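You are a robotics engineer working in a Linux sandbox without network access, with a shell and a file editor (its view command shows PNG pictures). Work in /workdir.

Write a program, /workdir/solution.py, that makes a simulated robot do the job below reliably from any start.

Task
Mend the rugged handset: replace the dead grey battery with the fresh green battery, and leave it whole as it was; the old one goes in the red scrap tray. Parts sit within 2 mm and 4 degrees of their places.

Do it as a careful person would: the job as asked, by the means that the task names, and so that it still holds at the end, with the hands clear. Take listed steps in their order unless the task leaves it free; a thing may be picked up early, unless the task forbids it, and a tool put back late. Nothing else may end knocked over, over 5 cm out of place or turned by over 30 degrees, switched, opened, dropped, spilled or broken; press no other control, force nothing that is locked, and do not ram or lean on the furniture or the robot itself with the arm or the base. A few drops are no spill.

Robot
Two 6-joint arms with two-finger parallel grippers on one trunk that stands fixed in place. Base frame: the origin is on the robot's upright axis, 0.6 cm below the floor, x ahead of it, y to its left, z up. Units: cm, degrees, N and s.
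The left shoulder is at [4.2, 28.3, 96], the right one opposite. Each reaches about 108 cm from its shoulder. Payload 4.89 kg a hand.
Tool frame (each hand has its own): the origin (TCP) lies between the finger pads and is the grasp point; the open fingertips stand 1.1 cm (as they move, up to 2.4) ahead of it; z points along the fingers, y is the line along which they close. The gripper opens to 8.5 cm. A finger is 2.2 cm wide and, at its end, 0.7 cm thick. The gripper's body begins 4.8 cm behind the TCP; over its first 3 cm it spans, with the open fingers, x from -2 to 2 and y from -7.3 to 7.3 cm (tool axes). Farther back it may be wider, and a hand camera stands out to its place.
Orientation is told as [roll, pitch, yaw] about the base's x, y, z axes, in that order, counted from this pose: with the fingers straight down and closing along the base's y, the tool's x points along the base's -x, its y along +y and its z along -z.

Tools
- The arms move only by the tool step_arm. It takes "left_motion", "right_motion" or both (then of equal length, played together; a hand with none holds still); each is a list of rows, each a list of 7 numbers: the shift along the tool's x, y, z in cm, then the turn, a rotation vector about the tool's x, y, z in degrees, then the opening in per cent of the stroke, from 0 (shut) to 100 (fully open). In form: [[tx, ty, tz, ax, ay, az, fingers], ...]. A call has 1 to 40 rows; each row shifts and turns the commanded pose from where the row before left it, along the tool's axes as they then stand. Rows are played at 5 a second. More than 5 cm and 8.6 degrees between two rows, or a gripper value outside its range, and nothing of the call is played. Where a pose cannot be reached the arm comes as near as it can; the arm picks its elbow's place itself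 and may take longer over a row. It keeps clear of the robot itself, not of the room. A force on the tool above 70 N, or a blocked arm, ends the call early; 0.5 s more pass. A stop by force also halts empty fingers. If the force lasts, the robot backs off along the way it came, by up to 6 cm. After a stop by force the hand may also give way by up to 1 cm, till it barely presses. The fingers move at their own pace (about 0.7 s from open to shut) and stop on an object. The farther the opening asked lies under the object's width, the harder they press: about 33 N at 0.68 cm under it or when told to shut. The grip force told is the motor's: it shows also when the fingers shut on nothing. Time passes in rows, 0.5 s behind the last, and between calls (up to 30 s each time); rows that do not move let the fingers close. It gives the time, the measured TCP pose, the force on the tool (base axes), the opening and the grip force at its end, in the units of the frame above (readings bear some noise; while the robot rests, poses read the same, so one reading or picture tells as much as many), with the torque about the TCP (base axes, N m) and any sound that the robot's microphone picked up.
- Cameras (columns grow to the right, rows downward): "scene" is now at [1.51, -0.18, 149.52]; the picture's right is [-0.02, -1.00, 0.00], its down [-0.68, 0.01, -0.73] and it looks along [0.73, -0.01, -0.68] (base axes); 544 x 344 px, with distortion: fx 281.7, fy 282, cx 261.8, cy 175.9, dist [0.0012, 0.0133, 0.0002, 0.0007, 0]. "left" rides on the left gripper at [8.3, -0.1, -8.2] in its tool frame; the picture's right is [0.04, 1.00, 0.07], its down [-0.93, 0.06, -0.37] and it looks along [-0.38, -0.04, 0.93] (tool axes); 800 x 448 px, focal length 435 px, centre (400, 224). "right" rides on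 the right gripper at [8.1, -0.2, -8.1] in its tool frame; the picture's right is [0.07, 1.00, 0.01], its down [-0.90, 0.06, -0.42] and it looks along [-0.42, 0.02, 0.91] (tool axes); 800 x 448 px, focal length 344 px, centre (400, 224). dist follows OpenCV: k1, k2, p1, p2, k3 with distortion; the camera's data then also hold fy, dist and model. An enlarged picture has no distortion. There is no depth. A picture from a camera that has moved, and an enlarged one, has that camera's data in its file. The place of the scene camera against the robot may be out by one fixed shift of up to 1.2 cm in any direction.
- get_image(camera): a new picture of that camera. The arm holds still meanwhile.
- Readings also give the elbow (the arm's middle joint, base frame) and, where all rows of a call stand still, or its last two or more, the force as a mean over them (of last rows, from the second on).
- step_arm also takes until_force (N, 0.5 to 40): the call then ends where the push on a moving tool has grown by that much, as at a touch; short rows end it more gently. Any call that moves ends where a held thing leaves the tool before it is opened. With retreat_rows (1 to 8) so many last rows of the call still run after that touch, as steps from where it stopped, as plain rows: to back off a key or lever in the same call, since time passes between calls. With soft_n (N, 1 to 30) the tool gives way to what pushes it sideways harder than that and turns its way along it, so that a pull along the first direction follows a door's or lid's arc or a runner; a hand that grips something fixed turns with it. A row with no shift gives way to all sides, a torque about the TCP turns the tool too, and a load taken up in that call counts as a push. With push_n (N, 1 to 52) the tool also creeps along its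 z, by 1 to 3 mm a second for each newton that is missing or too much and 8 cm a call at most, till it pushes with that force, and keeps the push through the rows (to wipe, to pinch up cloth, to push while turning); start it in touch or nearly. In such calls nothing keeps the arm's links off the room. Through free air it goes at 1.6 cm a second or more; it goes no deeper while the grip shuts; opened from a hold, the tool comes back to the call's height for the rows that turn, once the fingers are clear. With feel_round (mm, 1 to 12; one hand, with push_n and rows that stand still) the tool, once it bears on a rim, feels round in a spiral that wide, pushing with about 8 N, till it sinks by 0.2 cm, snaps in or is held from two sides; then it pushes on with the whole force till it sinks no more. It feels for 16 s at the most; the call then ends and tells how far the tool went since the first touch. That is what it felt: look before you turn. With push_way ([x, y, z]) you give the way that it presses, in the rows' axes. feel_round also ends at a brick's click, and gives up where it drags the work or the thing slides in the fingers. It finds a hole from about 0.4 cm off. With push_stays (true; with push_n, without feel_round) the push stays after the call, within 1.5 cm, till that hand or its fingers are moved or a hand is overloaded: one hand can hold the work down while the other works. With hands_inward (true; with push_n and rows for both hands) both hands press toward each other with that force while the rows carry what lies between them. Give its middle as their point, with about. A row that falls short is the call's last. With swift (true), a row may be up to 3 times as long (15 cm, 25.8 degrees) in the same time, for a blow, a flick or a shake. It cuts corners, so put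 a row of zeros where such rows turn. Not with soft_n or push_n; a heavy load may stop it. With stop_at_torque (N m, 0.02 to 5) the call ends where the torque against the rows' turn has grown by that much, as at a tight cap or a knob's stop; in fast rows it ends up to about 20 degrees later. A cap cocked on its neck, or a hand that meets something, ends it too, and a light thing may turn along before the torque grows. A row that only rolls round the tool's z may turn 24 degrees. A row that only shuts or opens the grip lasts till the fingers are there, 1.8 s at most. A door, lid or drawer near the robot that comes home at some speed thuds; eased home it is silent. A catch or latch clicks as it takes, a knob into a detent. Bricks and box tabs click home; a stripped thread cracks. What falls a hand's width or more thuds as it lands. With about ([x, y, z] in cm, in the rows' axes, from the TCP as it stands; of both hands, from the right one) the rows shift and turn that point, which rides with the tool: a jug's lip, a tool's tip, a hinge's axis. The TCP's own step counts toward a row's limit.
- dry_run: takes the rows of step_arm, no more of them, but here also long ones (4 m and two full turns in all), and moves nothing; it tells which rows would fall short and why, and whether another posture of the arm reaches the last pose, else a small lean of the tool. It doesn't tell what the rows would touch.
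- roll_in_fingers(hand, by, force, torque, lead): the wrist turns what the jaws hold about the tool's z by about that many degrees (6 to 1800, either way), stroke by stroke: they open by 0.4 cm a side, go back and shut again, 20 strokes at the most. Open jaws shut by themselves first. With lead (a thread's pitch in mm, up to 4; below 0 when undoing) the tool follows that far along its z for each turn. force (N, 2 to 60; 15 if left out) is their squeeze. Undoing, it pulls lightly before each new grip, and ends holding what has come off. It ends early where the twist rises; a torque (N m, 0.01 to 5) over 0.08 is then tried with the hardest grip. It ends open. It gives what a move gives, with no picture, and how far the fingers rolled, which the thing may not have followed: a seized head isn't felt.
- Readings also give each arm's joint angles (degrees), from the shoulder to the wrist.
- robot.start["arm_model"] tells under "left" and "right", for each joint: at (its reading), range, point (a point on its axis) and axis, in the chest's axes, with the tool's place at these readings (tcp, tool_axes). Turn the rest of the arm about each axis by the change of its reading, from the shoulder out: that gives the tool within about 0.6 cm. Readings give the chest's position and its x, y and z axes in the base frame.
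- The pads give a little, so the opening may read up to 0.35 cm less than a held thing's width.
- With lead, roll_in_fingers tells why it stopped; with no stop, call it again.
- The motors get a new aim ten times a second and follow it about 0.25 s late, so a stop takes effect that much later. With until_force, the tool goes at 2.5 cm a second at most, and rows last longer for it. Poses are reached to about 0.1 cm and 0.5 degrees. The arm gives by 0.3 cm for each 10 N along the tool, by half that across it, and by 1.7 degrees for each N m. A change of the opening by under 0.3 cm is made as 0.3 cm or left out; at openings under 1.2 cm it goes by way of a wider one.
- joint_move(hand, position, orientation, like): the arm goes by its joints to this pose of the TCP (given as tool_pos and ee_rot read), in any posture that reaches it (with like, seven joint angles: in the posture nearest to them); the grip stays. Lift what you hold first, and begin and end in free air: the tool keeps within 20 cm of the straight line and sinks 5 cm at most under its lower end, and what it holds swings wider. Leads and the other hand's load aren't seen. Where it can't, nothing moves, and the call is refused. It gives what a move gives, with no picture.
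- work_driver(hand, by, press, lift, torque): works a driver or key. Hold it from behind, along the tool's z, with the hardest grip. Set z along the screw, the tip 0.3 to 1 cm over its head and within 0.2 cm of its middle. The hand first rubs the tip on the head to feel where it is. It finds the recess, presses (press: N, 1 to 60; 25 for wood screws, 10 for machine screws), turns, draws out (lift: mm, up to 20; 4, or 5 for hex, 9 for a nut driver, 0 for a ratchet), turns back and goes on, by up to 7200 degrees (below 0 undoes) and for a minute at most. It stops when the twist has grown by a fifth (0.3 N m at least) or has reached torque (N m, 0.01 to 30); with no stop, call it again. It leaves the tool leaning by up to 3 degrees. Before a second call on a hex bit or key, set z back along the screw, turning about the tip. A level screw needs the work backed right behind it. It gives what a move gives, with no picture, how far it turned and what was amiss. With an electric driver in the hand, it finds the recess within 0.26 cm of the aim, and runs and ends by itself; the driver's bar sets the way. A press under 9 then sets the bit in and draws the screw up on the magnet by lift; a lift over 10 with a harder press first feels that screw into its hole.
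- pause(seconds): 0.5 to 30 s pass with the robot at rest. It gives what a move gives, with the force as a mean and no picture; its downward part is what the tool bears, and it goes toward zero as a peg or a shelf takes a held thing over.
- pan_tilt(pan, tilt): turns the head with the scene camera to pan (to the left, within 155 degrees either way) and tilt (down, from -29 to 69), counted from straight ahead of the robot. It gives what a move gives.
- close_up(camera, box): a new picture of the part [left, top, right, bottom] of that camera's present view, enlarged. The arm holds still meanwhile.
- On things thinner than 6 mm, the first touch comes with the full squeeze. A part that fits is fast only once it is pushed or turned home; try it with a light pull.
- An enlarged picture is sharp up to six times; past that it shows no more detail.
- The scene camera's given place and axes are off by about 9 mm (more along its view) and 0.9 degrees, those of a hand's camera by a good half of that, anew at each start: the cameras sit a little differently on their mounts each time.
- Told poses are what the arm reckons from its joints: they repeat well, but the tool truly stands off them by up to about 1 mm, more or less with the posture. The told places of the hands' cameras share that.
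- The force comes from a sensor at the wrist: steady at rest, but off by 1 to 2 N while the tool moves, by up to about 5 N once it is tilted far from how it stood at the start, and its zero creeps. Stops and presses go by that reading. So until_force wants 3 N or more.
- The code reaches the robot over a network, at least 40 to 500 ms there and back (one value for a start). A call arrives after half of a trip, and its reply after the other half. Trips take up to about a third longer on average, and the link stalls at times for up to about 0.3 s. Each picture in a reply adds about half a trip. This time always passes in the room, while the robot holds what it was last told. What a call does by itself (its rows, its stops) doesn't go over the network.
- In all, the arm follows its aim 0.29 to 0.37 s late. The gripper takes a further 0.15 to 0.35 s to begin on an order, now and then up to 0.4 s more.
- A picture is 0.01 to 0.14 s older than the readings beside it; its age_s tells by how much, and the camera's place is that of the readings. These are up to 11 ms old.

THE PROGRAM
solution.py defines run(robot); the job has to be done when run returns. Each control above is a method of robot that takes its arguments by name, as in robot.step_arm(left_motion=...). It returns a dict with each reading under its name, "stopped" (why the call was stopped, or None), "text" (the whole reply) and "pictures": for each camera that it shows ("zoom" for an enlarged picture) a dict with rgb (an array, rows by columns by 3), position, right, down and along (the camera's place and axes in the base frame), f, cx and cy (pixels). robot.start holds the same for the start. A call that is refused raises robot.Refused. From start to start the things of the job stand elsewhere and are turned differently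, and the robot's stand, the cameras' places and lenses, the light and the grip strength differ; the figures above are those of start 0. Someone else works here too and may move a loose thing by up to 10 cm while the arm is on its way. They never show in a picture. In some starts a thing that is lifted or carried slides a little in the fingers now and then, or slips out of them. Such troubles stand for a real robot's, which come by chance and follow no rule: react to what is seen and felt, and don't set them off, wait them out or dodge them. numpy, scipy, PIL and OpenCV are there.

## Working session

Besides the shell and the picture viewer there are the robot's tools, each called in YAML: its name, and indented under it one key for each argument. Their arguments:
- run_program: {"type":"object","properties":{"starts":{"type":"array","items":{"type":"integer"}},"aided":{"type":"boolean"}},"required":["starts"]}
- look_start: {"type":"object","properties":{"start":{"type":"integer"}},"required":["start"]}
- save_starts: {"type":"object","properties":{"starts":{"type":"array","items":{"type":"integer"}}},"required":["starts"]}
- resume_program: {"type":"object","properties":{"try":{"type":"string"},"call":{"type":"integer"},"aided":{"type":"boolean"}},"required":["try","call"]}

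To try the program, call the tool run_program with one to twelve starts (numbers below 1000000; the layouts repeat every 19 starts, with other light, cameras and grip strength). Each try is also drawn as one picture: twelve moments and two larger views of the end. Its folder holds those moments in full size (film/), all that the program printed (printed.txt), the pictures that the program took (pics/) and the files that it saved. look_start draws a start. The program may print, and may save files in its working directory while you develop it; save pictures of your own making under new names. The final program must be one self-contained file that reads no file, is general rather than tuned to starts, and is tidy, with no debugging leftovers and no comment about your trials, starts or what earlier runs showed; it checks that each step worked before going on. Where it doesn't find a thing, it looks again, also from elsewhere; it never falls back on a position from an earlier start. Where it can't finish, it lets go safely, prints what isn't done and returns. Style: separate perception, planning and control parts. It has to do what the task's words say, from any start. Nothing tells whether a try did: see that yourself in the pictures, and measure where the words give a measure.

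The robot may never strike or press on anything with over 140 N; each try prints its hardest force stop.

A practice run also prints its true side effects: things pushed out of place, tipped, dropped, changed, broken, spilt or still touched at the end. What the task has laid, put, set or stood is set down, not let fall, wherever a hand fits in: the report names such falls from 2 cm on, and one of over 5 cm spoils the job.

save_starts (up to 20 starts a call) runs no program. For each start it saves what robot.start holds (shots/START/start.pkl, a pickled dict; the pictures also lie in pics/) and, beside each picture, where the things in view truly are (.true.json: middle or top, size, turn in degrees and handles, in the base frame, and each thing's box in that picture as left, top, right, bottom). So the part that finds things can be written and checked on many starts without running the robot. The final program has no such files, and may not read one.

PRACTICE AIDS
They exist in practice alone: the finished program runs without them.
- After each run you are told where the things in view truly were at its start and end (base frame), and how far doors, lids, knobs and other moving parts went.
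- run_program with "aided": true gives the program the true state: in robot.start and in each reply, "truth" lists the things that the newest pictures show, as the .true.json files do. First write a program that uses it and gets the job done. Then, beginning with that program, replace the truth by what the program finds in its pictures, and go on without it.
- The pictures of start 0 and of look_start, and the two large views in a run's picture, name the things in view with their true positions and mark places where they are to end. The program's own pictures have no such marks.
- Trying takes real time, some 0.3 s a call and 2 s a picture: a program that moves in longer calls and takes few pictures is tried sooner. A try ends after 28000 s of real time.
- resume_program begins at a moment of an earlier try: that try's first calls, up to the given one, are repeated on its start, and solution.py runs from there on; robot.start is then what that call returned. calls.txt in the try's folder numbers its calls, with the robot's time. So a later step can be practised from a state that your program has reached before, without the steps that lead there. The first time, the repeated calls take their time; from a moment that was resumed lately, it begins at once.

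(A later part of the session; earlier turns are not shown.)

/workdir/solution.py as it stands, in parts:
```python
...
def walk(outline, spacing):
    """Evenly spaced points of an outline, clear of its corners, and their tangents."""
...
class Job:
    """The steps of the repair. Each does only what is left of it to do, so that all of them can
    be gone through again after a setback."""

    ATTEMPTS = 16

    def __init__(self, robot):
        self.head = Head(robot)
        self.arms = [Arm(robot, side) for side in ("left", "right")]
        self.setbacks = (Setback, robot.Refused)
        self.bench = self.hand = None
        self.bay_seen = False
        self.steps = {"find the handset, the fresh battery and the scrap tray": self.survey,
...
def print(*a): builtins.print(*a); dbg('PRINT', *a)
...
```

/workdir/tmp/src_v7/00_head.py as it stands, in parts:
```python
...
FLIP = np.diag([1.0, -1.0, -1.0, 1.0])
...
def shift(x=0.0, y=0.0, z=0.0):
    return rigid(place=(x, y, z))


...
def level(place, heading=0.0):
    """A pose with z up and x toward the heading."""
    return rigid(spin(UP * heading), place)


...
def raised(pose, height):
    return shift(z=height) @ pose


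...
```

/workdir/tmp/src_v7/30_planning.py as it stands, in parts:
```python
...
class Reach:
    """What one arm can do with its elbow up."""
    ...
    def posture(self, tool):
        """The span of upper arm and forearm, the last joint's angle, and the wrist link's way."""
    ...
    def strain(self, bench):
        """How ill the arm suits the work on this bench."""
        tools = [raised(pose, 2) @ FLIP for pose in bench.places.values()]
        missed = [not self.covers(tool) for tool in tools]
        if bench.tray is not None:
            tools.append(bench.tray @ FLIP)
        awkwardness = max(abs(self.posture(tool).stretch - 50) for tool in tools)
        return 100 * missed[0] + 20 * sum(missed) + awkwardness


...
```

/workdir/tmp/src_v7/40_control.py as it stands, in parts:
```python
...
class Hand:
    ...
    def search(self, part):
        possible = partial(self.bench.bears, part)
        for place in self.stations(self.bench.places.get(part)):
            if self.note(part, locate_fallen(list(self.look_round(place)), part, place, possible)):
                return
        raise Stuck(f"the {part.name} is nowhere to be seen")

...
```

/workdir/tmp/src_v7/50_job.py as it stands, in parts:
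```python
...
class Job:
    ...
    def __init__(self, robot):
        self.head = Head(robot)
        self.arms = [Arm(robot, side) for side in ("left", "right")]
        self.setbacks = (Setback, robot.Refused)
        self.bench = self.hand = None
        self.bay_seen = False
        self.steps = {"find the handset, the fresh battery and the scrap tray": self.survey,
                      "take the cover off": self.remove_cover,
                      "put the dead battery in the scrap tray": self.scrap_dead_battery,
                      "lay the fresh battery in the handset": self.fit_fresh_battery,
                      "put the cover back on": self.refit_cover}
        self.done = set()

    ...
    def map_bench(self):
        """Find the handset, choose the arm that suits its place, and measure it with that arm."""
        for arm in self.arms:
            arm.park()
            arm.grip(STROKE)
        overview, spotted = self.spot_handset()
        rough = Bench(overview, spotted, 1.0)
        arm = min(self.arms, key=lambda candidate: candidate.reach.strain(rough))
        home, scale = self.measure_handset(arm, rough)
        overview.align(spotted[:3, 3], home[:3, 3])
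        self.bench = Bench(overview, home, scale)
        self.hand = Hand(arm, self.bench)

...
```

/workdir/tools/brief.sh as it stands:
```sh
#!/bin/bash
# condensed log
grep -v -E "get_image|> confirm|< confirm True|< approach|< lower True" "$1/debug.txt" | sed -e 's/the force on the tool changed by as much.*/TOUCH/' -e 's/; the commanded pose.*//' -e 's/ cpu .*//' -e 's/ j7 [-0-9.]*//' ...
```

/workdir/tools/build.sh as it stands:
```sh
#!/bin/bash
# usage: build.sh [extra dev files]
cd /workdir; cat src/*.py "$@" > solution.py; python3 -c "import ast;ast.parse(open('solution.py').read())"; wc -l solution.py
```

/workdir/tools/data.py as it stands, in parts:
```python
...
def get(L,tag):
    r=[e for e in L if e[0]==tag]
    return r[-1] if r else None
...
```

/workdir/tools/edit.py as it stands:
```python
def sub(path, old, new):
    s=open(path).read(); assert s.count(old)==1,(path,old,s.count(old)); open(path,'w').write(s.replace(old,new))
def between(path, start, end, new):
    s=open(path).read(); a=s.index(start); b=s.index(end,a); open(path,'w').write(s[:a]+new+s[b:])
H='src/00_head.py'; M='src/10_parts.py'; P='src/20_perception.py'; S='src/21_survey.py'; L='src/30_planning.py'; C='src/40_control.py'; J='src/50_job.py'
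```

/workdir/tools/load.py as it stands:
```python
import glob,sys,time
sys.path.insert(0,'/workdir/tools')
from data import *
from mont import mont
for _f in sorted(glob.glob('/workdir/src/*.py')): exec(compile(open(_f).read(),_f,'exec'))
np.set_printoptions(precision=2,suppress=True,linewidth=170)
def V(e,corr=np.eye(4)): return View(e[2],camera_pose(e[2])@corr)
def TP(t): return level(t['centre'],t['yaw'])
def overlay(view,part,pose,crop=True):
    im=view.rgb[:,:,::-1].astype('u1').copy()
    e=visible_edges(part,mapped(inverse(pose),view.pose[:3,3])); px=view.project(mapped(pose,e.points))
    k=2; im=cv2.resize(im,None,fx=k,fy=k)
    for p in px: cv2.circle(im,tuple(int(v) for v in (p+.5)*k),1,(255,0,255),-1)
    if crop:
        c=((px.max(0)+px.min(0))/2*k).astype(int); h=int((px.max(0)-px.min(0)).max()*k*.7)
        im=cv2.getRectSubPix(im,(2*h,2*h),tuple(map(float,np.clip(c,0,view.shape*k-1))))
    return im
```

run_program:
  starts: [63,400,401,402,403,404,405,406,407,408,409,410]

```text
start 63: the program ran to its end; ended at 218 s after 121 calls; force stops 0; side effects: none; picture: runs/039_start63/film.png
truly, at the start (base frame, cm): fresh green battery middle [67.9, 17.8, 73.6], turned 15.0 degrees; yellow battery cover middle [64.2, 1.5, 77.0], turned -84.0 degrees; cell tray top [66.1, -17.3, 73.5], turned -70.0 degrees; red scrap tray middle [66.1, -17.3, 74.4], turned -70.0 degrees; blue lead middle [55.9, 40.3, 73.5]; blue plug middle [64.2, 37.7, 73.8], turned -148.0 degrees; white lead middle [51.5, 45.2, 73.4]; blue plug middle [68.7, 40.5, 73.8], turned -101.0 degrees; white plug middle [63.1, 47.0, 73.6], turned -99.0 degrees; leaflet middle [86.5, 9.1, 85.5], turned -75.0 degrees
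truly, at the end (base frame, cm): fresh green battery middle [64.1, 2.8, 76.9], turned -84.0 degrees; yellow battery cover middle [64.2, 1.5, 77.0], turned -84.0 degrees; dead grey battery middle [66.1, -17.3, 74.0], turned -71.0 degrees; cell tray top [66.1, -17.3, 73.5], turned -70.0 degrees
Done: the handset is whole with the fresh battery, and the dead one is in the tray.
calls 121 time 217.7

start 400: the program ran to its end; ended at 214 s after 120 calls; force stops 0; side effects: none; picture: runs/039_start400/film.png
truly, at the start (base frame, cm): fresh green battery middle [40.3, 14.3, 74.5], turned -176.0 degrees; yellow battery cover middle [56.1, 9.5, 77.8], turned -77.0 degrees; cell tray top [59.7, -8.2, 74.4], turned -88.0 degrees; leaflet middle [75.8, 21.1, 87.0], turned -81.0 degrees; red scrap tray middle [59.7, -8.2, 75.3], turned -88.0 degrees; blue plug middle [54.4, 45.8, 74.7], turned -81.0 degrees; blue plug middle [54.0, 47.5, 74.7], turned -60.0 degrees; blue lead middle [42.5, 47.4, 74.2]; white plug middle [48.4, 59.3, 74.5], turned -97.0 degrees
truly, at the end (base frame, cm): fresh green battery middle [55.9, 10.6, 77.6], turned -77.0 degrees; yellow battery cover middle [56.1, 9.5, 77.8], turned -77.0 degrees; dead grey battery middle [59.9, -8.3, 74.9], turned -88.0 degrees; cell tray top [59.7, -8.2, 74.4], turned -88.0 degrees
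Done: the handset is whole with the fresh battery, and the dead one is in the tray.
calls 120 time 213.8

start 401: the program ran to its end; ended at 191 s after 119 calls; force stops 0; side effects: none; picture: runs/039_start401/film.png
truly, at the start (base frame, cm): fresh green battery middle [44.9, 18.3, 75.0], turned -116.0 degrees; yellow battery cover middle [41.9, -4.0, 78.5], turned -90.0 degrees; cell tray top [38.4, -24.4, 74.9], turned -84.0 degrees; leaflet middle [66.6, -6.3, 87.1], turned -83.0 degrees; blue plug middle [43.0, 31.3, 75.1], turned -110.0 degrees; red scrap tray middle [38.4, -24.4, 75.8], turned -84.0 degrees; blue plug middle [49.3, 40.8, 75.1], turned -51.0 degrees; blue lead middle [35.1, 34.9, 74.7]; white plug middle [42.3, 44.0, 75.0], turned -158.0 degrees
truly, at the end (base frame, cm): fresh green battery middle [41.9, -2.7, 78.3], turned -90.0 degrees; yellow battery cover middle [41.9, -4.0, 78.5], turned -90.0 degrees; dead grey battery middle [38.4, -24.5, 75.4], turned -85.0 degrees; cell tray top [38.4, -24.4, 74.9], turned -84.0 degrees
Done: the handset is whole with the fresh battery, and the dead one is in the tray.
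calls 119 time 190.5

start 402: the program ran to its end; ended at 217 s after 118 calls; force stops 0; side effects: none; picture: runs/039_start402/film.png
truly, at the start (base frame, cm): fresh green battery middle [89.5, 9.2, 74.2], turned 26.0 degrees; yellow battery cover middle [73.1, -0.2, 77.7], turned -148.0 degrees; cell tray top [56.0, -9.5, 74.1], turned -162.0 degrees; red scrap tray middle [56.0, -9.5, 75.0], turned -162.0 degrees; leaflet middle [88.0, -24.5, 87.2], turned -151.0 degrees
truly, at the end (base frame, cm): fresh green battery middle [74.2, 0.4, 77.6], turned -148.0 degrees; yellow battery cover middle [73.1, -0.2, 77.7], turned -148.0 degrees; dead grey battery middle [56.0, -9.3, 74.6], turned -162.0 degrees; cell tray top [56.0, -9.5, 74.1], turned -162.0 degrees
Done: the handset is whole with the fresh battery, and the dead one is in the tray.
calls 118 time 216.8

start 403: the program ran to its end; ended at 184 s after 119 calls; force stops 0; side effects: none; picture: runs/039_start403/film.png
truly, at the start (base frame, cm): fresh green battery middle [51.6, -1.1, 75.1], turned 29.0 degrees; yellow battery cover middle [42.4, 5.1, 78.4], turned -89.0 degrees; cell tray top [40.4, -16.4, 75.0], turned -94.0 degrees; leaflet middle [70.6, 10.6, 88.5], turned -95.0 degrees; red scrap tray middle [40.4, -16.4, 75.9], turned -94.0 degrees; blue plug middle [52.5, 37.4, 75.3], turned -122.0 degrees; blue lead middle [37.4, 39.3, 74.9]; blue plug middle [43.7, 44.7, 75.3], turned -89.0 degrees
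truly, at the end (base frame, cm): fresh green battery middle [42.4, 6.3, 78.3], turned -90.0 degrees; yellow battery cover middle [42.4, 5.1, 78.4], turned -89.0 degrees; dead grey battery middle [40.4, -16.4, 75.5], turned -93.0 degrees; cell tray top [40.4, -16.4, 75.0], turned -94.0 degrees
Done: the handset is whole with the fresh battery, and the dead one is in the tray.
calls 119 time 183.8

start 404: the program ran to its end; ended at 226 s after 118 calls; force stops 0; side effects: none; picture: runs/039_start404/film.png
truly, at the start (base frame, cm): fresh green battery middle [63.5, 18.7, 74.8], turned 125.0 degrees; yellow battery cover middle [64.8, 1.8, 78.3], turned -104.0 degrees; cell tray top [56.5, -17.8, 74.7], turned -93.0 degrees; blue plug middle [75.5, 36.0, 74.9], turned -98.0 degrees; red scrap tray middle [56.5, -17.8, 75.5], turned -93.0 degrees; blue lead middle [70.6, 43.5, 74.6]; white plug middle [80.0, 44.8, 74.8], turned -80.0 degrees; blue plug middle [84.8, 39.4, 74.9], turned -83.0 degrees; white lead middle [69.9, 51.0, 74.5]; white plug middle [78.1, 50.0, 74.8], turned -156.0 degrees; leaflet middle [89.6, 0.2, 87.9], turned -99.0 degrees
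truly, at the end (base frame, cm): fresh green battery middle [65.1, 3.0, 78.2], turned -104.0 degrees; yellow battery cover middle [64.8, 1.8, 78.3], turned -104.0 degrees; dead grey battery middle [56.5, -17.9, 75.2], turned -93.0 degrees; cell tray top [56.5, -17.8, 74.7], turned -93.0 degrees
Done: the handset is whole with the fresh battery, and the dead one is in the tray.
calls 118 time 225.5

start 405: the program ran to its end; ended at 250 s after 138 calls; force stops 0; side effects: none; picture: runs/039_start405/film.png
truly, at the start (base frame, cm): fresh green battery middle [67.9, 17.8, 73.6], turned 15.0 degrees; yellow battery cover middle [64.2, 1.5, 77.0], turned -84.0 degrees; cell tray top [66.1, -17.3, 73.5], turned -70.0 degrees; blue plug middle [64.2, 37.7, 73.8], turned -148.0 degrees; blue lead middle [55.9, 40.3, 73.5]; blue plug middle [68.7, 40.5, 73.8], turned -101.0 degrees; white lead middle [51.5, 45.2, 73.4]; white plug middle [63.1, 47.0, 73.6], turned -99.0 degrees; red scrap tray middle [66.1, -17.3, 74.4], turned -70.0 degrees; leaflet middle [86.5, 9.1, 85.5], turned -75.0 degrees; white plug middle [57.9, 53.4, 73.6], turned -57.0 degrees
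truly, at the end (base frame, cm): fresh green battery middle [64.1, 2.7, 76.9], turned -84.0 degrees; yellow battery cover middle [64.2, 1.5, 77.0], turned -84.0 degrees; dead grey battery middle [66.2, -17.3, 74.0], turned -71.0 degrees; cell tray top [66.1, -17.3, 73.5], turned -70.0 degrees
Setback: stopped in row 5 (left hand): the held thing left the tool; the commanded pose is now the measured one
Done: the handset is whole with the fresh battery, and the dead one is in the tray.
calls 138 time 249.7

start 406: the program ran to its end; ended at 202 s after 118 calls; force stops 0; side effects: none; picture: runs/039_start406/film.png
truly, at the start (base frame, cm): fresh green battery middle [36.0, -17.3, 75.2], turned 87.0 degrees; yellow battery cover middle [44.5, -7.2, 78.5], turned -89.0 degrees; cell tray top [40.8, -26.6, 75.1], turned -79.0 degrees; leaflet middle [68.5, -4.3, 87.5], turned -77.0 degrees; red scrap tray middle [40.8, -26.6, 76.0], turned -79.0 degrees; blue plug middle [54.2, 26.9, 75.4], turned -123.0 degrees; blue plug middle [54.5, 31.5, 75.4], turned -106.0 degrees; blue lead middle [42.5, 31.9, 74.9]
truly, at the end (base frame, cm): fresh green battery middle [44.6, -6.0, 78.4], turned -88.0 degrees; yellow battery cover middle [44.5, -7.2, 78.5], turned -89.0 degrees; dead grey battery middle [41.0, -26.8, 75.6], turned -80.0 degrees; cell tray top [40.8, -26.6, 75.1], turned -79.0 degrees
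Done: the handset is whole with the fresh battery, and the dead one is in the tray.
calls 118 time 201.8

start 407: the program ran to its end; ended at 182 s after 118 calls; force stops 0; side effects: none; picture: runs/039_start407/film.png
truly, at the start (base frame, cm): fresh green battery middle [33.1, 14.3, 75.3], turned -74.0 degrees; yellow battery cover middle [49.3, 7.4, 78.6], turned -80.0 degrees; cell tray top [49.9, -14.4, 75.2], turned -91.0 degrees; red scrap tray middle [49.9, -14.4, 76.1], turned -91.0 degrees; leaflet middle [71.0, 7.5, 87.2], turned -97.0 degrees; blue plug middle [54.1, 44.2, 75.5], turned -51.0 degrees; blue lead middle [40.4, 41.9, 75.0]; blue plug middle [46.6, 48.6, 75.5], turned -133.0 degrees
truly, at the end (base frame, cm): fresh green battery middle [49.2, 8.6, 78.4], turned -80.0 degrees; yellow battery cover middle [49.3, 7.4, 78.6], turned -80.0 degrees; dead grey battery middle [49.9, -14.4, 75.7], turned -91.0 degrees; cell tray top [49.9, -14.4, 75.2], turned -91.0 degrees
Done: the handset is whole with the fresh battery, and the dead one is in the tray.
calls 118 time 181.6

start 408: the program ran to its end; ended at 221 s after 136 calls; force stops 0; side effects: none; picture: runs/039_start408/film.png
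truly, at the start (base frame, cm): fresh green battery middle [46.0, 15.9, 75.4], turned 161.0 degrees; yellow battery cover middle [56.2, -10.3, 78.7], turned -97.0 degrees; cell tray top [53.6, -29.3, 75.3], turned -78.0 degrees; red scrap tray middle [53.6, -29.3, 76.2], turned -78.0 degrees; blue lead middle [54.5, 23.5, 75.2]; leaflet middle [76.8, -7.9, 88.1], turned -90.0 degrees; blue plug middle [66.7, 24.5, 75.6], turned -97.0 degrees; blue plug middle [66.1, 26.0, 75.6], turned -98.0 degrees; white lead middle [61.9, 34.1, 75.2]
truly, at the end (base frame, cm): fresh green battery middle [56.3, -9.1, 78.6], turned -97.0 degrees; yellow battery cover middle [56.2, -10.3, 78.7], turned -97.0 degrees; dead grey battery middle [53.6, -29.1, 75.8], turned -78.0 degrees; cell tray top [53.6, -29.3, 75.3], turned -78.0 degrees
Setback: stopped in row 9 (right hand): the held thing left the tool; the commanded pose is now the measured one
Done: the handset is whole with the fresh battery, and the dead one is in the tray.
calls 136 time 221.1

start 409: the program ran to its end; ended at 223 s after 119 calls; force stops 0; side effects: none; picture: runs/039_start409/film.png
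truly, at the start (base frame, cm): fresh green battery middle [53.5, 26.1, 74.4], turned -59.0 degrees; yellow battery cover middle [58.3, -4.3, 77.6], turned -86.0 degrees; cell tray top [58.5, -25.3, 74.3], turned -71.0 degrees; red scrap tray middle [58.5, -25.3, 75.2], turned -71.0 degrees; blue plug middle [61.7, 36.6, 74.6], turned -86.0 degrees; white plug middle [61.6, 38.8, 74.5], turned -100.0 degrees; blue plug middle [59.8, 28.2, 74.6], turned -116.0 degrees; blue lead middle [48.8, 33.6, 74.2]; white plug middle [55.2, 49.5, 74.5], turned -24.0 degrees; white lead middle [49.6, 40.1, 74.2]; leaflet middle [79.4, 3.1, 88.3], turned -84.0 degrees
truly, at the end (base frame, cm): fresh green battery middle [58.2, -3.2, 77.5], turned -86.0 degrees; yellow battery cover middle [58.3, -4.3, 77.6], turned -86.0 degrees; dead grey battery middle [58.6, -25.2, 74.8], turned -72.0 degrees; cell tray top [58.5, -25.3, 74.3], turned -71.0 degrees
Done: the handset is whole with the fresh battery, and the dead one is in the tray.
calls 119 time 222.9

start 410: the program ran to its end; ended at 188 s after 119 calls; force stops 0; side effects: none; picture: runs/039_start410/film.png
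truly, at the start (base frame, cm): fresh green battery middle [76.3, 6.2, 75.4], turned 94.0 degrees; yellow battery cover middle [62.2, 6.0, 78.9], turned -131.0 degrees; cell tray top [49.6, -6.2, 75.3], turned -137.0 degrees; blue lead middle [77.2, 37.4, 75.1]; red scrap tray middle [49.6, -6.2, 76.2], turned -137.0 degrees; blue plug middle [85.4, 28.4, 75.6], turned -95.0 degrees; blue plug middle [87.5, 35.0, 75.6], turned 178.0 degrees; white lead middle [90.7, 43.8, 75.1]
truly, at the end (base frame, cm): fresh green battery middle [63.1, 7.0, 78.8], turned -131.0 degrees; yellow battery cover middle [62.2, 6.0, 78.9], turned -131.0 degrees; dead grey battery middle [49.5, -6.3, 75.8], turned -137.0 degrees; cell tray top [49.6, -6.2, 75.3], turned -137.0 degrees
Done: the handset is whole with the fresh battery, and the dead one is in the tray.
calls 119 time 187.5
```

```bash
cd /workdir && python3 tools/stats.py 039; tools/build.sh; python3 - <<'E'
import ast,re,collections
s=open('/workdir/solution.py').read(); t=ast.parse(s)
names=collections.Counter(re.findall(r'[A-Za-z_]\w*',s))
defs=set()
for n in ast.walk(t):
    if isinstance(n,(ast.FunctionDef,ast.ClassDef)): defs.add(n.name)
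    elif isinstance(n,ast.Name) and isinstance(n.ctx,ast.Store): defs.add(n.id)
    elif isinstance(n,ast.Attribute) and isinstance(n.ctx,ast.Store): defs.add(n.attr)
    elif isinstance(n,ast.alias): defs.add(n.asname or n.name)
    elif isinstance(n,ast.arg): defs.add(n.arg)
print('unused:',[d for d in defs if names[d]<2])
for f in ast.walk(t):
    if isinstance(f,ast.FunctionDef):
        st={n.id for n in ast.walk(f) if isinstance(n,ast.Name) and isinstance(n.ctx,ast.Store)}|{a.arg for a in f.args.args}
        ld={n.id for n in ast.walk(f) if isinstance(n,ast.Name) and isinstance(n.ctx,ast.Load)}
        if st-ld-{'_','self'}: print(f.name,st-ld-{'_','self'})
print(max(map(len,s.split('\n'))), re.findall(r'.*(?:open\(|truth|pickle|imwrite|TODO).*',s))
E
rm -rf tmp/src_v8; cp -r src tmp/src_v8
```

```text
400 c97 cH94 cS89 d98 dH91 f96 fH91 F -1 23 7
401 c93 cH91 cS93 d94 dH89 f88 fH86 F -1 22 5
402 c94 cH94 cS95 d98 dH93 f98 fH91 F -1 14 5
403 c91 cH89 cS90 d85 dH85 f80 fH84 F -1 22 7
404 c93 cH90 cS90 d92 dH84 f88 fH88 F -2 16 4
405 c94 cH90 cS90 d89 dH87 f84 fH90 fW67 F -1 24 7 slip:fresh search:fresh HOLD fresh battery [-0.06 0.03 -0.54] [-0.03 -0.95 -0.34] SLID
406 c94 cH88 cS94 d94 dH93 f81 fH91 F -1 17 2
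407 c95 cH94 cS93 d96 dH91 f94 fH88 F -1 16 7
408 c94 cH92 cS89 d96 dH90 f90 fH94 fW92 F -1 17 4 slip:fresh search:fresh
409 c92 cH91 cS87 d94 dH91 f88 fH92 F -0 19 7
410 c91 cH91 cS91 d84 dH91 f82 fH89 F -1 20 4
63 c95 cH80 cS89 d97 dH85 f90 fH95 F -1 28 9
1656 solution.py
unused: []
100 []
```

run_program:
  starts: [411,412,413,414,415,416,417,418,1007,2203,5310,77001]

```text
start 411: the program ran to its end; ended at 197 s after 120 calls; force stops 0; side effects: none; picture: runs/040_start411/film.png
truly, at the start (base frame, cm): fresh green battery middle [51.1, 16.2, 74.8], turned -17.0 degrees; yellow battery cover middle [65.2, 3.4, 78.1], turned -75.0 degrees; cell tray top [66.4, -17.8, 74.7], turned -81.0 degrees; blue plug middle [58.9, 34.8, 75.0], turned -30.0 degrees; blue lead middle [49.6, 33.6, 74.5]; red scrap tray middle [66.4, -17.8, 75.6], turned -81.0 degrees; blue plug middle [60.9, 41.9, 75.0], turned -88.0 degrees; leaflet middle [86.9, 16.0, 87.2], turned -84.0 degrees; white lead middle [49.9, 47.8, 74.5]; white plug middle [61.8, 50.8, 74.8], turned -31.0 degrees; white plug middle [55.6, 55.2, 74.8], turned -86.0 degrees
truly, at the end (base frame, cm): fresh green battery middle [64.9, 4.5, 78.0], turned -75.0 degrees; yellow battery cover middle [65.2, 3.4, 78.1], turned -75.0 degrees; dead grey battery middle [66.5, -17.8, 75.2], turned -82.0 degrees; cell tray top [66.4, -17.8, 74.7], turned -81.0 degrees
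Done: the handset is whole with the fresh battery, and the dead one is in the tray.

start 412: the program ran to its end; ended at 210 s after 119 calls; force stops 0; side effects: none; picture: runs/040_start412/film.png
truly, at the start (base frame, cm): fresh green battery middle [64.5, -11.4, 74.2], turned 63.0 degrees; yellow battery cover middle [57.5, -3.9, 77.5], turned -100.0 degrees; cell tray top [50.7, -23.4, 74.1], turned -110.0 degrees; blue lead middle [61.8, 29.7, 73.9]; blue plug middle [70.9, 28.5, 74.3], turned -42.0 degrees; red scrap tray middle [50.7, -23.4, 74.9], turned -110.0 degrees; leaflet middle [80.9, -7.6, 87.0], turned -99.0 degrees; blue plug middle [75.5, 35.4, 74.3], turned -80.0 degrees; white plug middle [71.7, 41.5, 74.2], turned -100.0 degrees; white lead middle [61.3, 45.7, 73.9]; white plug middle [72.5, 46.3, 74.2], turned -100.0 degrees
truly, at the end (base frame, cm): fresh green battery middle [57.7, -2.7, 77.3], turned -100.0 degrees; yellow battery cover middle [57.5, -3.9, 77.5], turned -100.0 degrees; dead grey battery middle [50.7, -23.4, 74.5], turned -111.0 degrees; cell tray top [50.7, -23.4, 74.1], turned -110.0 degrees
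Done: the handset is whole with the fresh battery, and the dead one is in the tray.

start 413: the program ran to its end; ended at 191 s after 122 calls; force stops 0; side effects: none; picture: runs/040_start413/film.png
truly, at the start (base frame, cm): fresh green battery middle [67.8, 11.6, 74.8], turned -93.0 degrees; yellow battery cover middle [61.7, -1.4, 78.2], turned -146.0 degrees; cell tray top [45.9, -11.1, 74.7], turned -139.0 degrees; leaflet middle [78.3, -23.1, 88.6], turned -150.0 degrees; red scrap tray middle [45.9, -11.1, 75.6], turned -139.0 degrees
truly, at the end (base frame, cm): fresh green battery middle [62.7, -0.8, 78.0], turned -146.0 degrees; yellow battery cover middle [61.7, -1.4, 78.2], turned -146.0 degrees; dead grey battery middle [45.9, -11.1, 75.2], turned -139.0 degrees; cell tray top [45.9, -11.1, 74.7], turned -139.0 degrees
Done: the handset is whole with the fresh battery, and the dead one is in the tray.

start 414: the program ran to its end; ended at 210 s after 117 calls; force stops 0; side effects: none; picture: runs/040_start414/film.png
truly, at the start (base frame, cm): fresh green battery middle [52.5, 6.0, 73.7], turned 70.0 degrees; yellow battery cover middle [45.0, -11.6, 77.3], turned -95.0 degrees; cell tray top [40.2, -29.3, 73.6], turned -101.0 degrees; blue plug middle [57.0, 24.4, 73.9], turned -142.0 degrees; blue lead middle [46.8, 26.0, 73.4]; blue plug middle [58.6, 31.0, 73.9], turned -64.0 degrees; leaflet middle [68.7, -17.1, 86.8], turned -90.0 degrees; white plug middle [49.4, 34.4, 73.7], turned -116.0 degrees; red scrap tray middle [40.2, -29.3, 74.5], turned -101.0 degrees; white plug middle [53.8, 41.4, 73.7], turned -97.0 degrees; white lead middle [42.1, 42.0, 73.4]
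truly, at the end (base frame, cm): fresh green battery middle [45.1, -10.3, 77.1], turned -95.0 degrees; yellow battery cover middle [45.0, -11.6, 77.3], turned -95.0 degrees; dead grey battery middle [40.2, -29.4, 74.1], turned -102.0 degrees; cell tray top [40.2, -29.3, 73.6], turned -101.0 degrees
Done: the handset is whole with the fresh battery, and the dead one is in the tray.

start 415: the program ran to its end; ended at 190 s after 118 calls; force stops 0; side effects: none; picture: runs/040_start415/film.png
truly, at the start (base frame, cm): fresh green battery middle [48.8, 39.2, 73.5], turned -55.0 degrees; yellow battery cover middle [51.2, 19.2, 76.7], turned -79.0 degrees; cell tray top [54.4, -1.4, 73.4], turned -68.0 degrees; blue plug middle [52.2, 54.1, 73.7], turned -77.0 degrees; blue lead middle [41.6, 55.3, 73.2]; blue plug middle [55.2, 56.5, 73.7], turned -104.0 degrees; red scrap tray middle [54.4, -1.4, 74.3], turned -68.0 degrees; white plug middle [43.8, 63.7, 73.5], turned -107.0 degrees; leaflet middle [74.0, 24.9, 87.1], turned -94.0 degrees; white lead middle [35.5, 70.1, 73.2]; white plug middle [48.1, 75.2, 73.5], turned -87.0 degrees
truly, at the end (base frame, cm): fresh green battery middle [51.0, 20.3, 76.6], turned -79.0 degrees; yellow battery cover middle [51.2, 19.2, 76.7], turned -79.0 degrees; dead grey battery middle [54.3, -1.4, 73.9], turned -69.0 degrees; cell tray top [54.4, -1.4, 73.4], turned -68.0 degrees
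Done: the handset is whole with the fresh battery, and the dead one is in the tray.

start 416: the program ran to its end; ended at 184 s after 118 calls; force stops 0; side effects: none; picture: runs/040_start416/film.png
truly, at the start (base frame, cm): fresh green battery middle [71.6, 19.6, 75.0], turned -171.0 degrees; yellow battery cover middle [57.3, -4.1, 78.6], turned -129.0 degrees; cell tray top [42.4, -17.8, 74.9], turned -117.0 degrees; blue lead middle [75.4, 28.3, 74.7]; blue plug middle [83.5, 25.4, 75.1], turned -152.0 degrees; red scrap tray middle [42.4, -17.8, 75.7], turned -117.0 degrees; blue plug middle [84.9, 16.1, 75.1], turned -137.0 degrees; white lead middle [86.4, 36.9, 74.7]; white plug middle [93.0, 31.5, 75.0], turned -84.0 degrees; leaflet middle [81.8, -14.1, 87.4], turned -130.0 degrees; white plug middle [97.6, 32.4, 75.0], turned -136.0 degrees
truly, at the end (base frame, cm): fresh green battery middle [58.1, -3.1, 78.5], turned -129.0 degrees; yellow battery cover middle [57.3, -4.1, 78.6], turned -129.0 degrees; dead grey battery middle [42.4, -17.8, 75.4], turned -118.0 degrees; cell tray top [42.4, -17.8, 74.9], turned -117.0 degrees
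Done: the handset is whole with the fresh battery, and the dead one is in the tray.

start 417: the program ran to its end; ended at 233 s after 119 calls; force stops 0; side effects: none; picture: runs/040_start417/film.png
truly, at the start (base frame, cm): fresh green battery middle [59.0, 7.8, 74.5], turned 83.0 degrees; yellow battery cover middle [73.2, 9.8, 78.0], turned -93.0 degrees; cell tray top [70.4, -8.7, 74.4], turned -91.0 degrees; red scrap tray middle [70.4, -8.7, 75.2], turned -91.0 degrees; blue lead middle [66.5, 44.9, 74.2]; blue plug middle [79.1, 45.0, 74.6], turned -63.0 degrees
truly, at the end (base frame, cm): fresh green battery middle [73.3, 11.0, 77.9], turned -93.0 degrees; yellow battery cover middle [73.2, 9.8, 78.0], turned -93.0 degrees; dead grey battery middle [70.4, -8.7, 74.9], turned -91.0 degrees; cell tray top [70.4, -8.7, 74.4], turned -91.0 degrees
Done: the handset is whole with the fresh battery, and the dead one is in the tray.

start 418: the program ran to its end; ended at 662 s after 323 calls; force stops 0; side effects: none; picture: runs/040_start418/film.png
truly, at the start (base frame, cm): fresh green battery middle [71.6, 4.0, 75.0], turned 88.0 degrees; yellow battery cover middle [84.3, 9.4, 78.1], turned -76.0 degrees; cell tray top [86.3, -7.8, 75.0], turned -82.0 degrees; red scrap tray middle [86.3, -7.8, 75.9], turned -82.0 degrees; blue lead middle [68.1, 40.2, 74.8]
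truly, at the end (base frame, cm): fresh green battery middle [71.6, 4.0, 75.0], turned 88.0 degrees; yellow battery cover middle [84.3, 9.4, 78.1], turned -76.0 degrees; cell tray top [86.3, -7.8, 75.0], turned -82.0 degrees
Setback: the arm fell short of its goal
Setback: the arm fell short of its goal
Setback: the arm fell short of its goal
Setback: the arm fell short of its goal
Setback: the arm fell short of its goal
Setback: the arm fell short of its goal
Setback: the arm fell short of its goal
Setback: the arm fell short of its goal
Setback: the arm fell short of its goal
Setback: the arm fell short of its goal
Setback: the arm fell short of its goal
Setback: the arm fell short of its goal
Setback: the arm fell short of its goal
Setback: the arm fell short of its goal
Setback: the arm fell short of its goal
Setback: the arm fell short of its goal
Stopped: too many setbacks. Not done: find the handset, the fresh battery and the scrap tray; take the cover off; put the dead battery in the scrap tray; lay the fresh battery in the handset; put the cover back on.

start 1007: the program ran to its end; ended at 200 s after 127 calls; force stops 0; side effects: none; picture: runs/040_start1007/film.png
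truly, at the start (base frame, cm): fresh green battery middle [71.6, 4.0, 75.0], turned 88.0 degrees; yellow battery cover middle [84.3, 9.4, 78.1], turned -76.0 degrees; cell tray top [86.3, -7.8, 75.0], turned -82.0 degrees; blue lead middle [68.1, 40.2, 74.8]; red scrap tray middle [86.3, -7.8, 75.9], turned -82.0 degrees; blue plug middle [76.4, 46.3, 75.3], turned -87.0 degrees; white lead middle [68.2, 55.5, 74.8]
truly, at the end (base frame, cm): fresh green battery middle [84.1, 10.5, 78.0], turned -76.0 degrees; yellow battery cover middle [84.3, 9.4, 78.1], turned -76.0 degrees; dead grey battery middle [86.4, -7.9, 75.4], turned -83.0 degrees; cell tray top [86.3, -7.8, 75.0], turned -82.0 degrees
Done: the handset is whole with the fresh battery, and the dead one is in the tray.

start 2203: the program ran to its end; ended at 203 s after 120 calls; force stops 0; side effects: none; picture: runs/040_start2203/film.png
truly, at the start (base frame, cm): fresh green battery middle [59.0, 7.8, 74.5], turned 83.0 degrees; yellow battery cover middle [73.2, 9.8, 78.0], turned -93.0 degrees; cell tray top [70.4, -8.7, 74.4], turned -91.0 degrees; red scrap tray middle [70.4, -8.7, 75.2], turned -91.0 degrees; blue lead middle [66.5, 44.9, 74.2]; blue plug middle [79.1, 45.0, 74.6], turned -63.0 degrees; blue plug middle [75.5, 51.7, 74.6], turned -35.0 degrees
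truly, at the end (base frame, cm): fresh green battery middle [73.2, 11.0, 77.9], turned -93.0 degrees; yellow battery cover middle [73.2, 9.8, 78.0], turned -93.0 degrees; dead grey battery middle [70.4, -8.8, 74.9], turned -91.0 degrees; cell tray top [70.4, -8.7, 74.4], turned -91.0 degrees
Done: the handset is whole with the fresh battery, and the dead one is in the tray.

start 5310: the program ran to its end; ended at 199 s after 120 calls; force stops 0; side effects: none; picture: runs/040_start5310/film.png
truly, at the start (base frame, cm): fresh green battery middle [46.0, 15.9, 75.4], turned 161.0 degrees; yellow battery cover middle [56.2, -10.3, 78.7], turned -97.0 degrees; cell tray top [53.6, -29.3, 75.3], turned -78.0 degrees; blue lead middle [54.5, 23.5, 75.2]; blue plug middle [66.7, 24.5, 75.6], turned -97.0 degrees; blue plug middle [66.1, 26.0, 75.6], turned -98.0 degrees; red scrap tray middle [53.6, -29.3, 76.2], turned -78.0 degrees; white lead middle [61.9, 34.1, 75.2]; white plug middle [72.5, 34.7, 75.5], turned -64.0 degrees; leaflet middle [76.8, -7.9, 88.1], turned -90.0 degrees; white plug middle [70.7, 40.7, 75.5], turned -30.0 degrees
truly, at the end (base frame, cm): fresh green battery middle [56.3, -9.1, 78.5], turned -97.0 degrees; yellow battery cover middle [56.2, -10.3, 78.7], turned -97.0 degrees; dead grey battery middle [53.7, -29.5, 75.8], turned -78.0 degrees; cell tray top [53.6, -29.3, 75.3], turned -78.0 degrees
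Done: the handset is whole with the fresh battery, and the dead one is in the tray.

start 77001: the program ran to its end; ended at 194 s after 118 calls; force stops 0; side effects: none; picture: runs/040_start77001/film.png
truly, at the start (base frame, cm): fresh green battery middle [64.5, -11.4, 74.2], turned 63.0 degrees; yellow battery cover middle [57.5, -3.9, 77.5], turned -100.0 degrees; cell tray top [50.7, -23.4, 74.1], turned -110.0 degrees; blue lead middle [61.8, 29.7, 73.9]; red scrap tray middle [50.7, -23.4, 74.9], turned -110.0 degrees; blue plug middle [70.9, 28.5, 74.3], turned -42.0 degrees; leaflet middle [80.9, -7.6, 87.0], turned -99.0 degrees; blue plug middle [75.5, 35.4, 74.3], turned -80.0 degrees; white plug middle [71.7, 41.5, 74.2], turned -100.0 degrees; white lead middle [61.3, 45.7, 73.9]
truly, at the end (base frame, cm): fresh green battery middle [57.7, -2.8, 77.4], turned -100.0 degrees; yellow battery cover middle [57.5, -3.9, 77.5], turned -100.0 degrees; dead grey battery middle [50.7, -23.4, 74.5], turned -111.0 degrees; cell tray top [50.7, -23.4, 74.1], turned -110.0 degrees
Done: the handset is whole with the fresh battery, and the dead one is in the tray.
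```

```bash
cd /workdir && head -44 runs/040_start418/calls.txt | tr '\n' ';'; ls runs/040_start418/pics | grep png | head -20 | tr '\n' ' '; tools/build.sh dev/trace.py; sed -i 's/    ATTEMPTS = 16/    ATTEMPTS = 2/' solution.py
```

```text
1 1.6 s step_arm;2 5.3 s step_arm;3 7.2 s step_arm;4 11.3 s step_arm;5 11.4 s get_image;6 11.5 s close_up;7 12.8 s close_up;8 20.9 s step_arm;9 20.9 s get_image;10 26.3 s step_arm;11 26.3 s get_image;12 30.2 s step_arm;13 30.3 s get_image;14 34.0 s step_arm;15 34.0 s get_image;16 36.7 s step_arm;17 36.8 s get_image;18 39.0 s step_arm;19 40.1 s step_arm;20 41.3 s step_arm;21 42.4 s step_arm;22 45.8 s step_arm;23 51.3 s step_arm;24 53.4 s step_arm;25 53.5 s get_image;26 53.6 s close_up;27 54.8 s close_up;28 63.0 s step_arm;29 63.1 s get_image;30 68.3 s step_arm;31 68.4 s get_image;32 72.4 s step_arm;33 72.4 s get_image;34 76.2 s step_arm;35 76.2 s get_image;36 79.0 s step_arm;37 79.1 s get_image;38 81.5 s step_arm;39 82.9 s step_arm;40 84.0 s step_arm;41 85.1 s step_arm;42 88.5 s step_arm;43 94.0 s step_arm;44 96.0 s step_arm;000_left.png 000_right.png 000_scene.png 007_scene.png 008_zoom.png 009_zoom.png 012_right.png 015_right.png 017_right.png 020_right.png 022_right.png 033_scene.png 034_zoom.png 035_zoom.png 038_right.png 041_right.png 043_right.png 046_right.png 048_right.png 059_scene.png 1733 solution.py
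```

View /workdir/runs/040_start418/film.png

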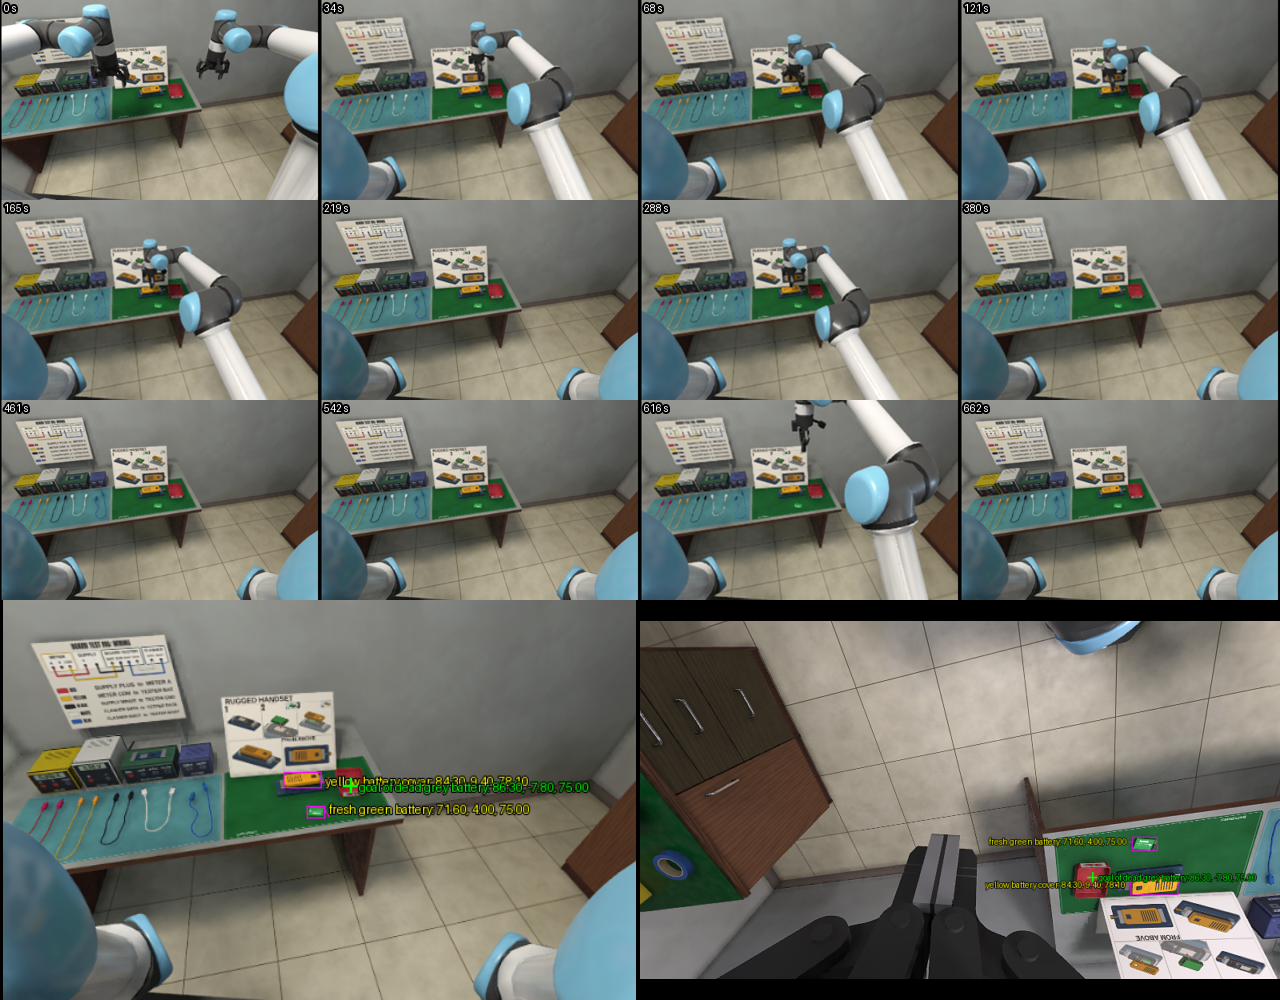

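run_program:
  starts: [418]
  aided: true

```text
start 418: the program ran to its end; ended at 91 s after 43 calls; force stops 0; side effects: none; picture: runs/041_start418/film.png
truly, at the start (base frame, cm): fresh green battery middle [71.6, 4.0, 75.0], turned 88.0 degrees; yellow battery cover middle [84.3, 9.4, 78.1], turned -76.0 degrees; cell tray top [86.3, -7.8, 75.0], turned -82.0 degrees; red scrap tray middle [86.3, -7.8, 75.9], turned -82.0 degrees; blue lead middle [68.1, 40.2, 74.8]
truly, at the end (base frame, cm): fresh green battery middle [71.6, 4.0, 75.0], turned 88.0 degrees; yellow battery cover middle [84.3, 9.4, 78.1], turned -76.0 degrees; cell tray top [86.3, -7.8, 75.0], turned -82.0 degrees
Setback: the arm fell short of its goal
Setback: the arm fell short of its goal
Stopped: too many setbacks. Not done: find the handset, the fresh battery and the scrap tray; take the cover off; put the dead battery in the scrap tray; lay the fresh battery in the handset; put the cover back on.
calls 43 time 90.6
```

```bash
cd /workdir && tools/brief.sh runs/041_start418 | head -32 | cut -c1-130; python3 - <<'E'
import glob,re,os
import numpy as np
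rows=[]
for run in sorted(glob.glob('/workdir/runs/0[234]*')):
    if not os.path.exists(run+'/debug.txt'): continue
    t=open(run+'/debug.txt').read()
    s=re.findall(r'strain (\S+)',t)[:2]; f=re.search(r'fit <\[(.*?)\]',t); c=re.search(r'calibrate \(<.*?>, <\[(.*?)\].*?, ([0-9.]+)\)',t)
    if not(s and f and c): continue
    n=int(run.split('start')[1]); a,b=(np.array(x.group(1).split(),float) for x in (f,c))
    rows.append((n%19,n,*map(float,s),*(a-b),float(c.group(2))))
rows=np.array(sorted(set(rows))); np.set_printoptions(precision=2,suppress=True)
print(np.percentile(rows[:,4:],[0,5,50,95,100],axis=0))
for l in range(19): print(l,sorted({(int(r[2]),int(r[3])) for r in rows if r[0]==l}))
E
```

```text
> survey
   #1 1.5 l 4  [51.68, 21.67, 116.04] [0.0, 0.0, 0.0] F [0.0, 0.1, 0.0] w 8.5
          TRUE fresh green battery [71.6, 4.0, 75.0] 88.0 0
          TRUE yellow battery cover [84.3, 9.4, 78.1] -76.0 0
          TRUE red scrap tray [86.3, -7.8, 75.9] -82.0 0
   #2 5.3 l 15  [29.99, 46.15, 137.98] [-0.1, 0.0, 0.0] F [-0.4, -0.4, 0.1] w 8.5
   #3 7.2 r 6  [64.73, -22.25, 115.96] [0.0, 0.0, 0.0] F [0.4, -0.9, -0.3] w 8.5
   #4 11.3 r 17  [30.06, -46.22, 138.05] [0.0, 0.0, 0.0] F [0.7, -0.5, -0.9] w 8.5
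   #6 close_up scene
  fit <[93.88 10.32 71.86] h-76.1 t0.4> support 0.89 of 8
   #7 close_up scene
  < locate_tray <[96.43 -8.34 69.27] h97.3 t0.0>
  < strain 182.656
  < strain 181.828
   #8 20.3 r 29  [79.89, 3.64, 96.95] [-0.3, 0.2, 13.8] F [-0.3, -0.6, 0.6] w 8.5
  fit <[85.28  9.23 76.97] h-76.3 t1.6> support 0.95 of 11
   #10 25.1 r 9  [81.5, 6.19, 86.9] [0.0, 0.2, -46.3] F [0.9, -0.9, -0.1] w 8.5
  fit <[84.32  8.85 77.72] h-75.9 t0.3> support 0.93 of 7
   #12 29.1 r 12  [80.95, 6.66, 86.7] [0.3, -0.3, 33.7] F [0.8, -0.4, 0.4] w 8.5
  fit <[85.35  9.24 77.78] h-76.3 t1.2> support 0.93 of 7
   #14 32.6 r 10  [80.71, 4.22, 93.82] [-0.3, 0.2, 103.4] F [0.9, -0.1, -0.4] w 8.5
  fit <[85.3  10.42 77.21] h-76.1 t0.3> support 0.95 of 7
   #16 35.2 r 5  [79.89, 8.55, 85.14] [0.3, 0.1, 103.9] F [0.3, -0.7, 0.8] w 8.5
  fit <[85.27 10.08 77.95] h-76.0 t0.3> support 0.94 of 1
  < calibrate (<[0.64 0.08 0.05] h-0.1 t0.2>, <[84.33  9.46 78.93] h-75.8 t0.0>, 0.930)
> touch_top cover <[84.33  9.46 78.93] h-75.8 t0.0> 2.100
   #18 37.5 r 2  [79.9, 8.54, 85.16] [0.3, 0.1, 103.9] F [0.3, -0.8, 0.7] w 0.0
   #19 38.6 r 3  [82.32, 8.94, 84.53] [-0.3, 0.1, 104.2] F [0.9, -0.6, 0.5] w 0.0 right hand out of reach, approached as far as th
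PRINT Setback: the arm fell short of its goal
> survey
   #20 39.8 l 2  [29.99, 46.17, 137.98] [-0.1, 0.0, 0.0] F [-0.2, -0.5, 0.6] w 8.5
   #21 40.9 l 2  [29.99, 46.17, 137.98] [-0.1, 0.0, 0.0] F [-0.2, -0.3, 0.5] w 8.5
[[-5.3  -3.5  -7.07  0.92]
 [-4.46 -1.45 -4.12  0.93]
 [-0.81  0.37  0.65  1.  ]
 [ 5.61  2.14  5.51  1.07]
 [ 9.55  2.69  7.46  1.09]]
0 [(39, 178), (39, 180), (40, 178), (161, 178), (161, 180), (182, 181)]
1 [(15, 12), (16, 14), (17, 10), (17, 12), (17, 13)]
2 [(15, 24), (16, 24), (16, 25), (17, 24)]
3 [(24, 52), (24, 55), (25, 54), (25, 55), (27, 54)]
4 [(8, 35), (8, 38), (9, 37), (9, 38), (10, 38), (10, 39)]
5 [(14, 17), (14, 19), (14, 20), (14, 21)]
6 [(21, 22), (21, 24), (21, 25), (22, 25), (23, 23), (24, 24)]
7 [(15, 23), (15, 24), (16, 22), (16, 23), (16, 24), (17, 23)]
8 [(21, 7), (22, 7), (22, 9), (23, 8), (23, 9), (24, 10)]
9 [(23, 15), (25, 11), (26, 10), (26, 11), (26, 12), (27, 11), (29, 11)]
10 [(24, 25), (24, 26), (26, 24), (28, 23), (29, 24)]
11 [(12, 20), (13, 21), (13, 22), (14, 19), (14, 20), (14, 21)]
12 [(43, 13), (43, 15), (44, 15), (45, 15)]
13 [(16, 14), (18, 12), (21, 12)]
14 [(9, 19), (9, 22), (10, 20), (10, 22)]
15 [(14, 27), (16, 25), (16, 28), (17, 27)]
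16 [(14, 56), (16, 53), (17, 54), (18, 53)]
17 [(5, 24), (6, 24), (7, 22), (7, 24)]
18 [(16, 22), (16, 23), (17, 22)]
```

```bash
cd /workdir && python3 - <<'E'
exec(open('tools/edit.py').read())
sub(L, '''        """How ill the arm suits the work on this bench."""
''', '''        """How ill the arm suits the work on this bench; the handset counts most."""
''')
sub(L, '''        awkwardness = max(abs(self.posture(tool).stretch - 50) for tool in tools)
        return 100 * missed[0] + 20 * sum(missed) + awkwardness
''', '''        stretches = np.array([self.posture(tool).stretch for tool in tools])
        return (100 * missed[0] + 5 * max(stretches[0] - 0.9 * self.MAX_STRETCH, 0)
                + 20 * sum(missed) + np.abs(stretches - 50).max())
''')
sub(J, '''        arm = min(self.arms, key=lambda candidate: candidate.reach.strain(rough))
''', '''        arm = min(self.arms, key=lambda one: one.reach.strain(rough) + 50 * self.tried.count(one))
        self.tried.append(arm)
''')
sub(J, '''        self.setbacks = (Setback, robot.Refused)
''', '''        self.tried = []     # the arms with which a survey has been begun
        self.setbacks = (Setback, robot.Refused)
''')
E
cat > tools/t34.py <<'E'
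exec(open('/workdir/tools/load.py').read())
import json,pickle,types
for n in range(19):
    st=pickle.load(open(f'/workdir/shots/{n}/start.pkl','rb'))
    T={}
    for m in (n,n+19):
        for f in glob.glob(f'/workdir/shots/{m}/**/*.true.json',recursive=True):
            j=json.load(open(f))
            for t in (j if isinstance(j,list) else j.get('things',[])): T[t['name']]=t
    R=[Reach(st,s) for s in('left','right')]; eye=np.array([1.5,0,149.5])
    def bench(k):
        P=lambda name: level(eye+k*(np.array(T[name]['centre'])-eye),T[name]['yaw'])
        return types.SimpleNamespace(places={0:P('yellow battery cover'),1:P('yellow battery cover')@shift(-1.2),2:P('fresh green battery')},tray=P('red scrap tray'))
    b=bench(1)
    print(n,''.join('LR'[int(np.argmin([r.strain(bench(k)) for r in R]))] for k in np.arange(.88,1.125,.02)),
      [[(int(r.posture(raised(p,2)@FLIP).stretch),int(r.posture(raised(p,2)@FLIP).roll)) for p in (b.places[0],b.places[2])]+[int(r.posture(b.tray@FLIP).stretch)] for r in R])
E
python3 tools/t34.py
```

```text
0 LLLLLLLLLLLLL [[(74, 117), (64, -72), 83], [(83, 78), (69, -117), 76]]
1 RRRRRRRRRRRRR [[(48, 123), (32, 25), 62], [(61, 67), (54, -42), 52]]
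2 LLLLLLLLLLLLL [[(47, 128), (33, 78), 62], [(41, 58), (60, 17), 24]]
3 LLLLLLLLLLLLL [[(68, 54), (78, -141), 60], [(68, 9), (87, -177), 48]]
4 LLLLLLLLLLLLL [[(41, 121), (51, -119), 56], [(48, 51), (50, 179), 31]]
5 LLLLLLLLLLLLL [[(60, 99), (50, -45), 67], [(62, 49), (72, -92), 44]]
6 LLLLLLLLLLLLL [[(60, 119), (55, -155), 73], [(61, 69), (75, 159), 53]]
7 LLLLLLLLLLLLL [[(51, 130), (55, -41), 65], [(41, 63), (26, -112), 25]]
8 RRRRRRRRRRRRR [[(44, 124), (26, 131), 60], [(55, 62), (51, 54), 40]]
9 RRRRRRRRRRRRR [[(61, 118), (36, -2), 74], [(48, 63), (59, -63), 37]]
10 RRRRRRRRRRRRR [[(59, 124), (38, 123), 74], [(53, 70), (72, 75), 43]]
11 LLLLLLLLLLLLL [[(56, 70), (67, -68), 53], [(63, 18), (74, -111), 45]]
12 RRRRRRRRRRRRR [[(59, 127), (40, 177), 74], [(63, 77), (62, 121), 53]]
13 LLLRRRRRRRRRR [[(58, 110), (68, -84), 68], [(53, 55), (54, -132), 36]]
14 LLLLLLLLLLLLL [[(59, 60), (57, 101), 55], [(58, 9), (70, 55), 38]]
15 LLLLLLLLLLLLR [[(55, 127), (47, -85), 68], [(38, 62), (55, -144), 24]]
16 LLLLLLLLLLLLL [[(39, 112), (30, 110), 53], [(65, 57), (80, 71), 51]]
17 LLLLLLLLLLLLL [[(58, 81), (58, 16), 58], [(53, 26), (79, -25), 31]]
18 LLLLLLLLLLLLL [[(63, 102), (51, -76), 70], [(74, 58), (61, -129), 61]]
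```

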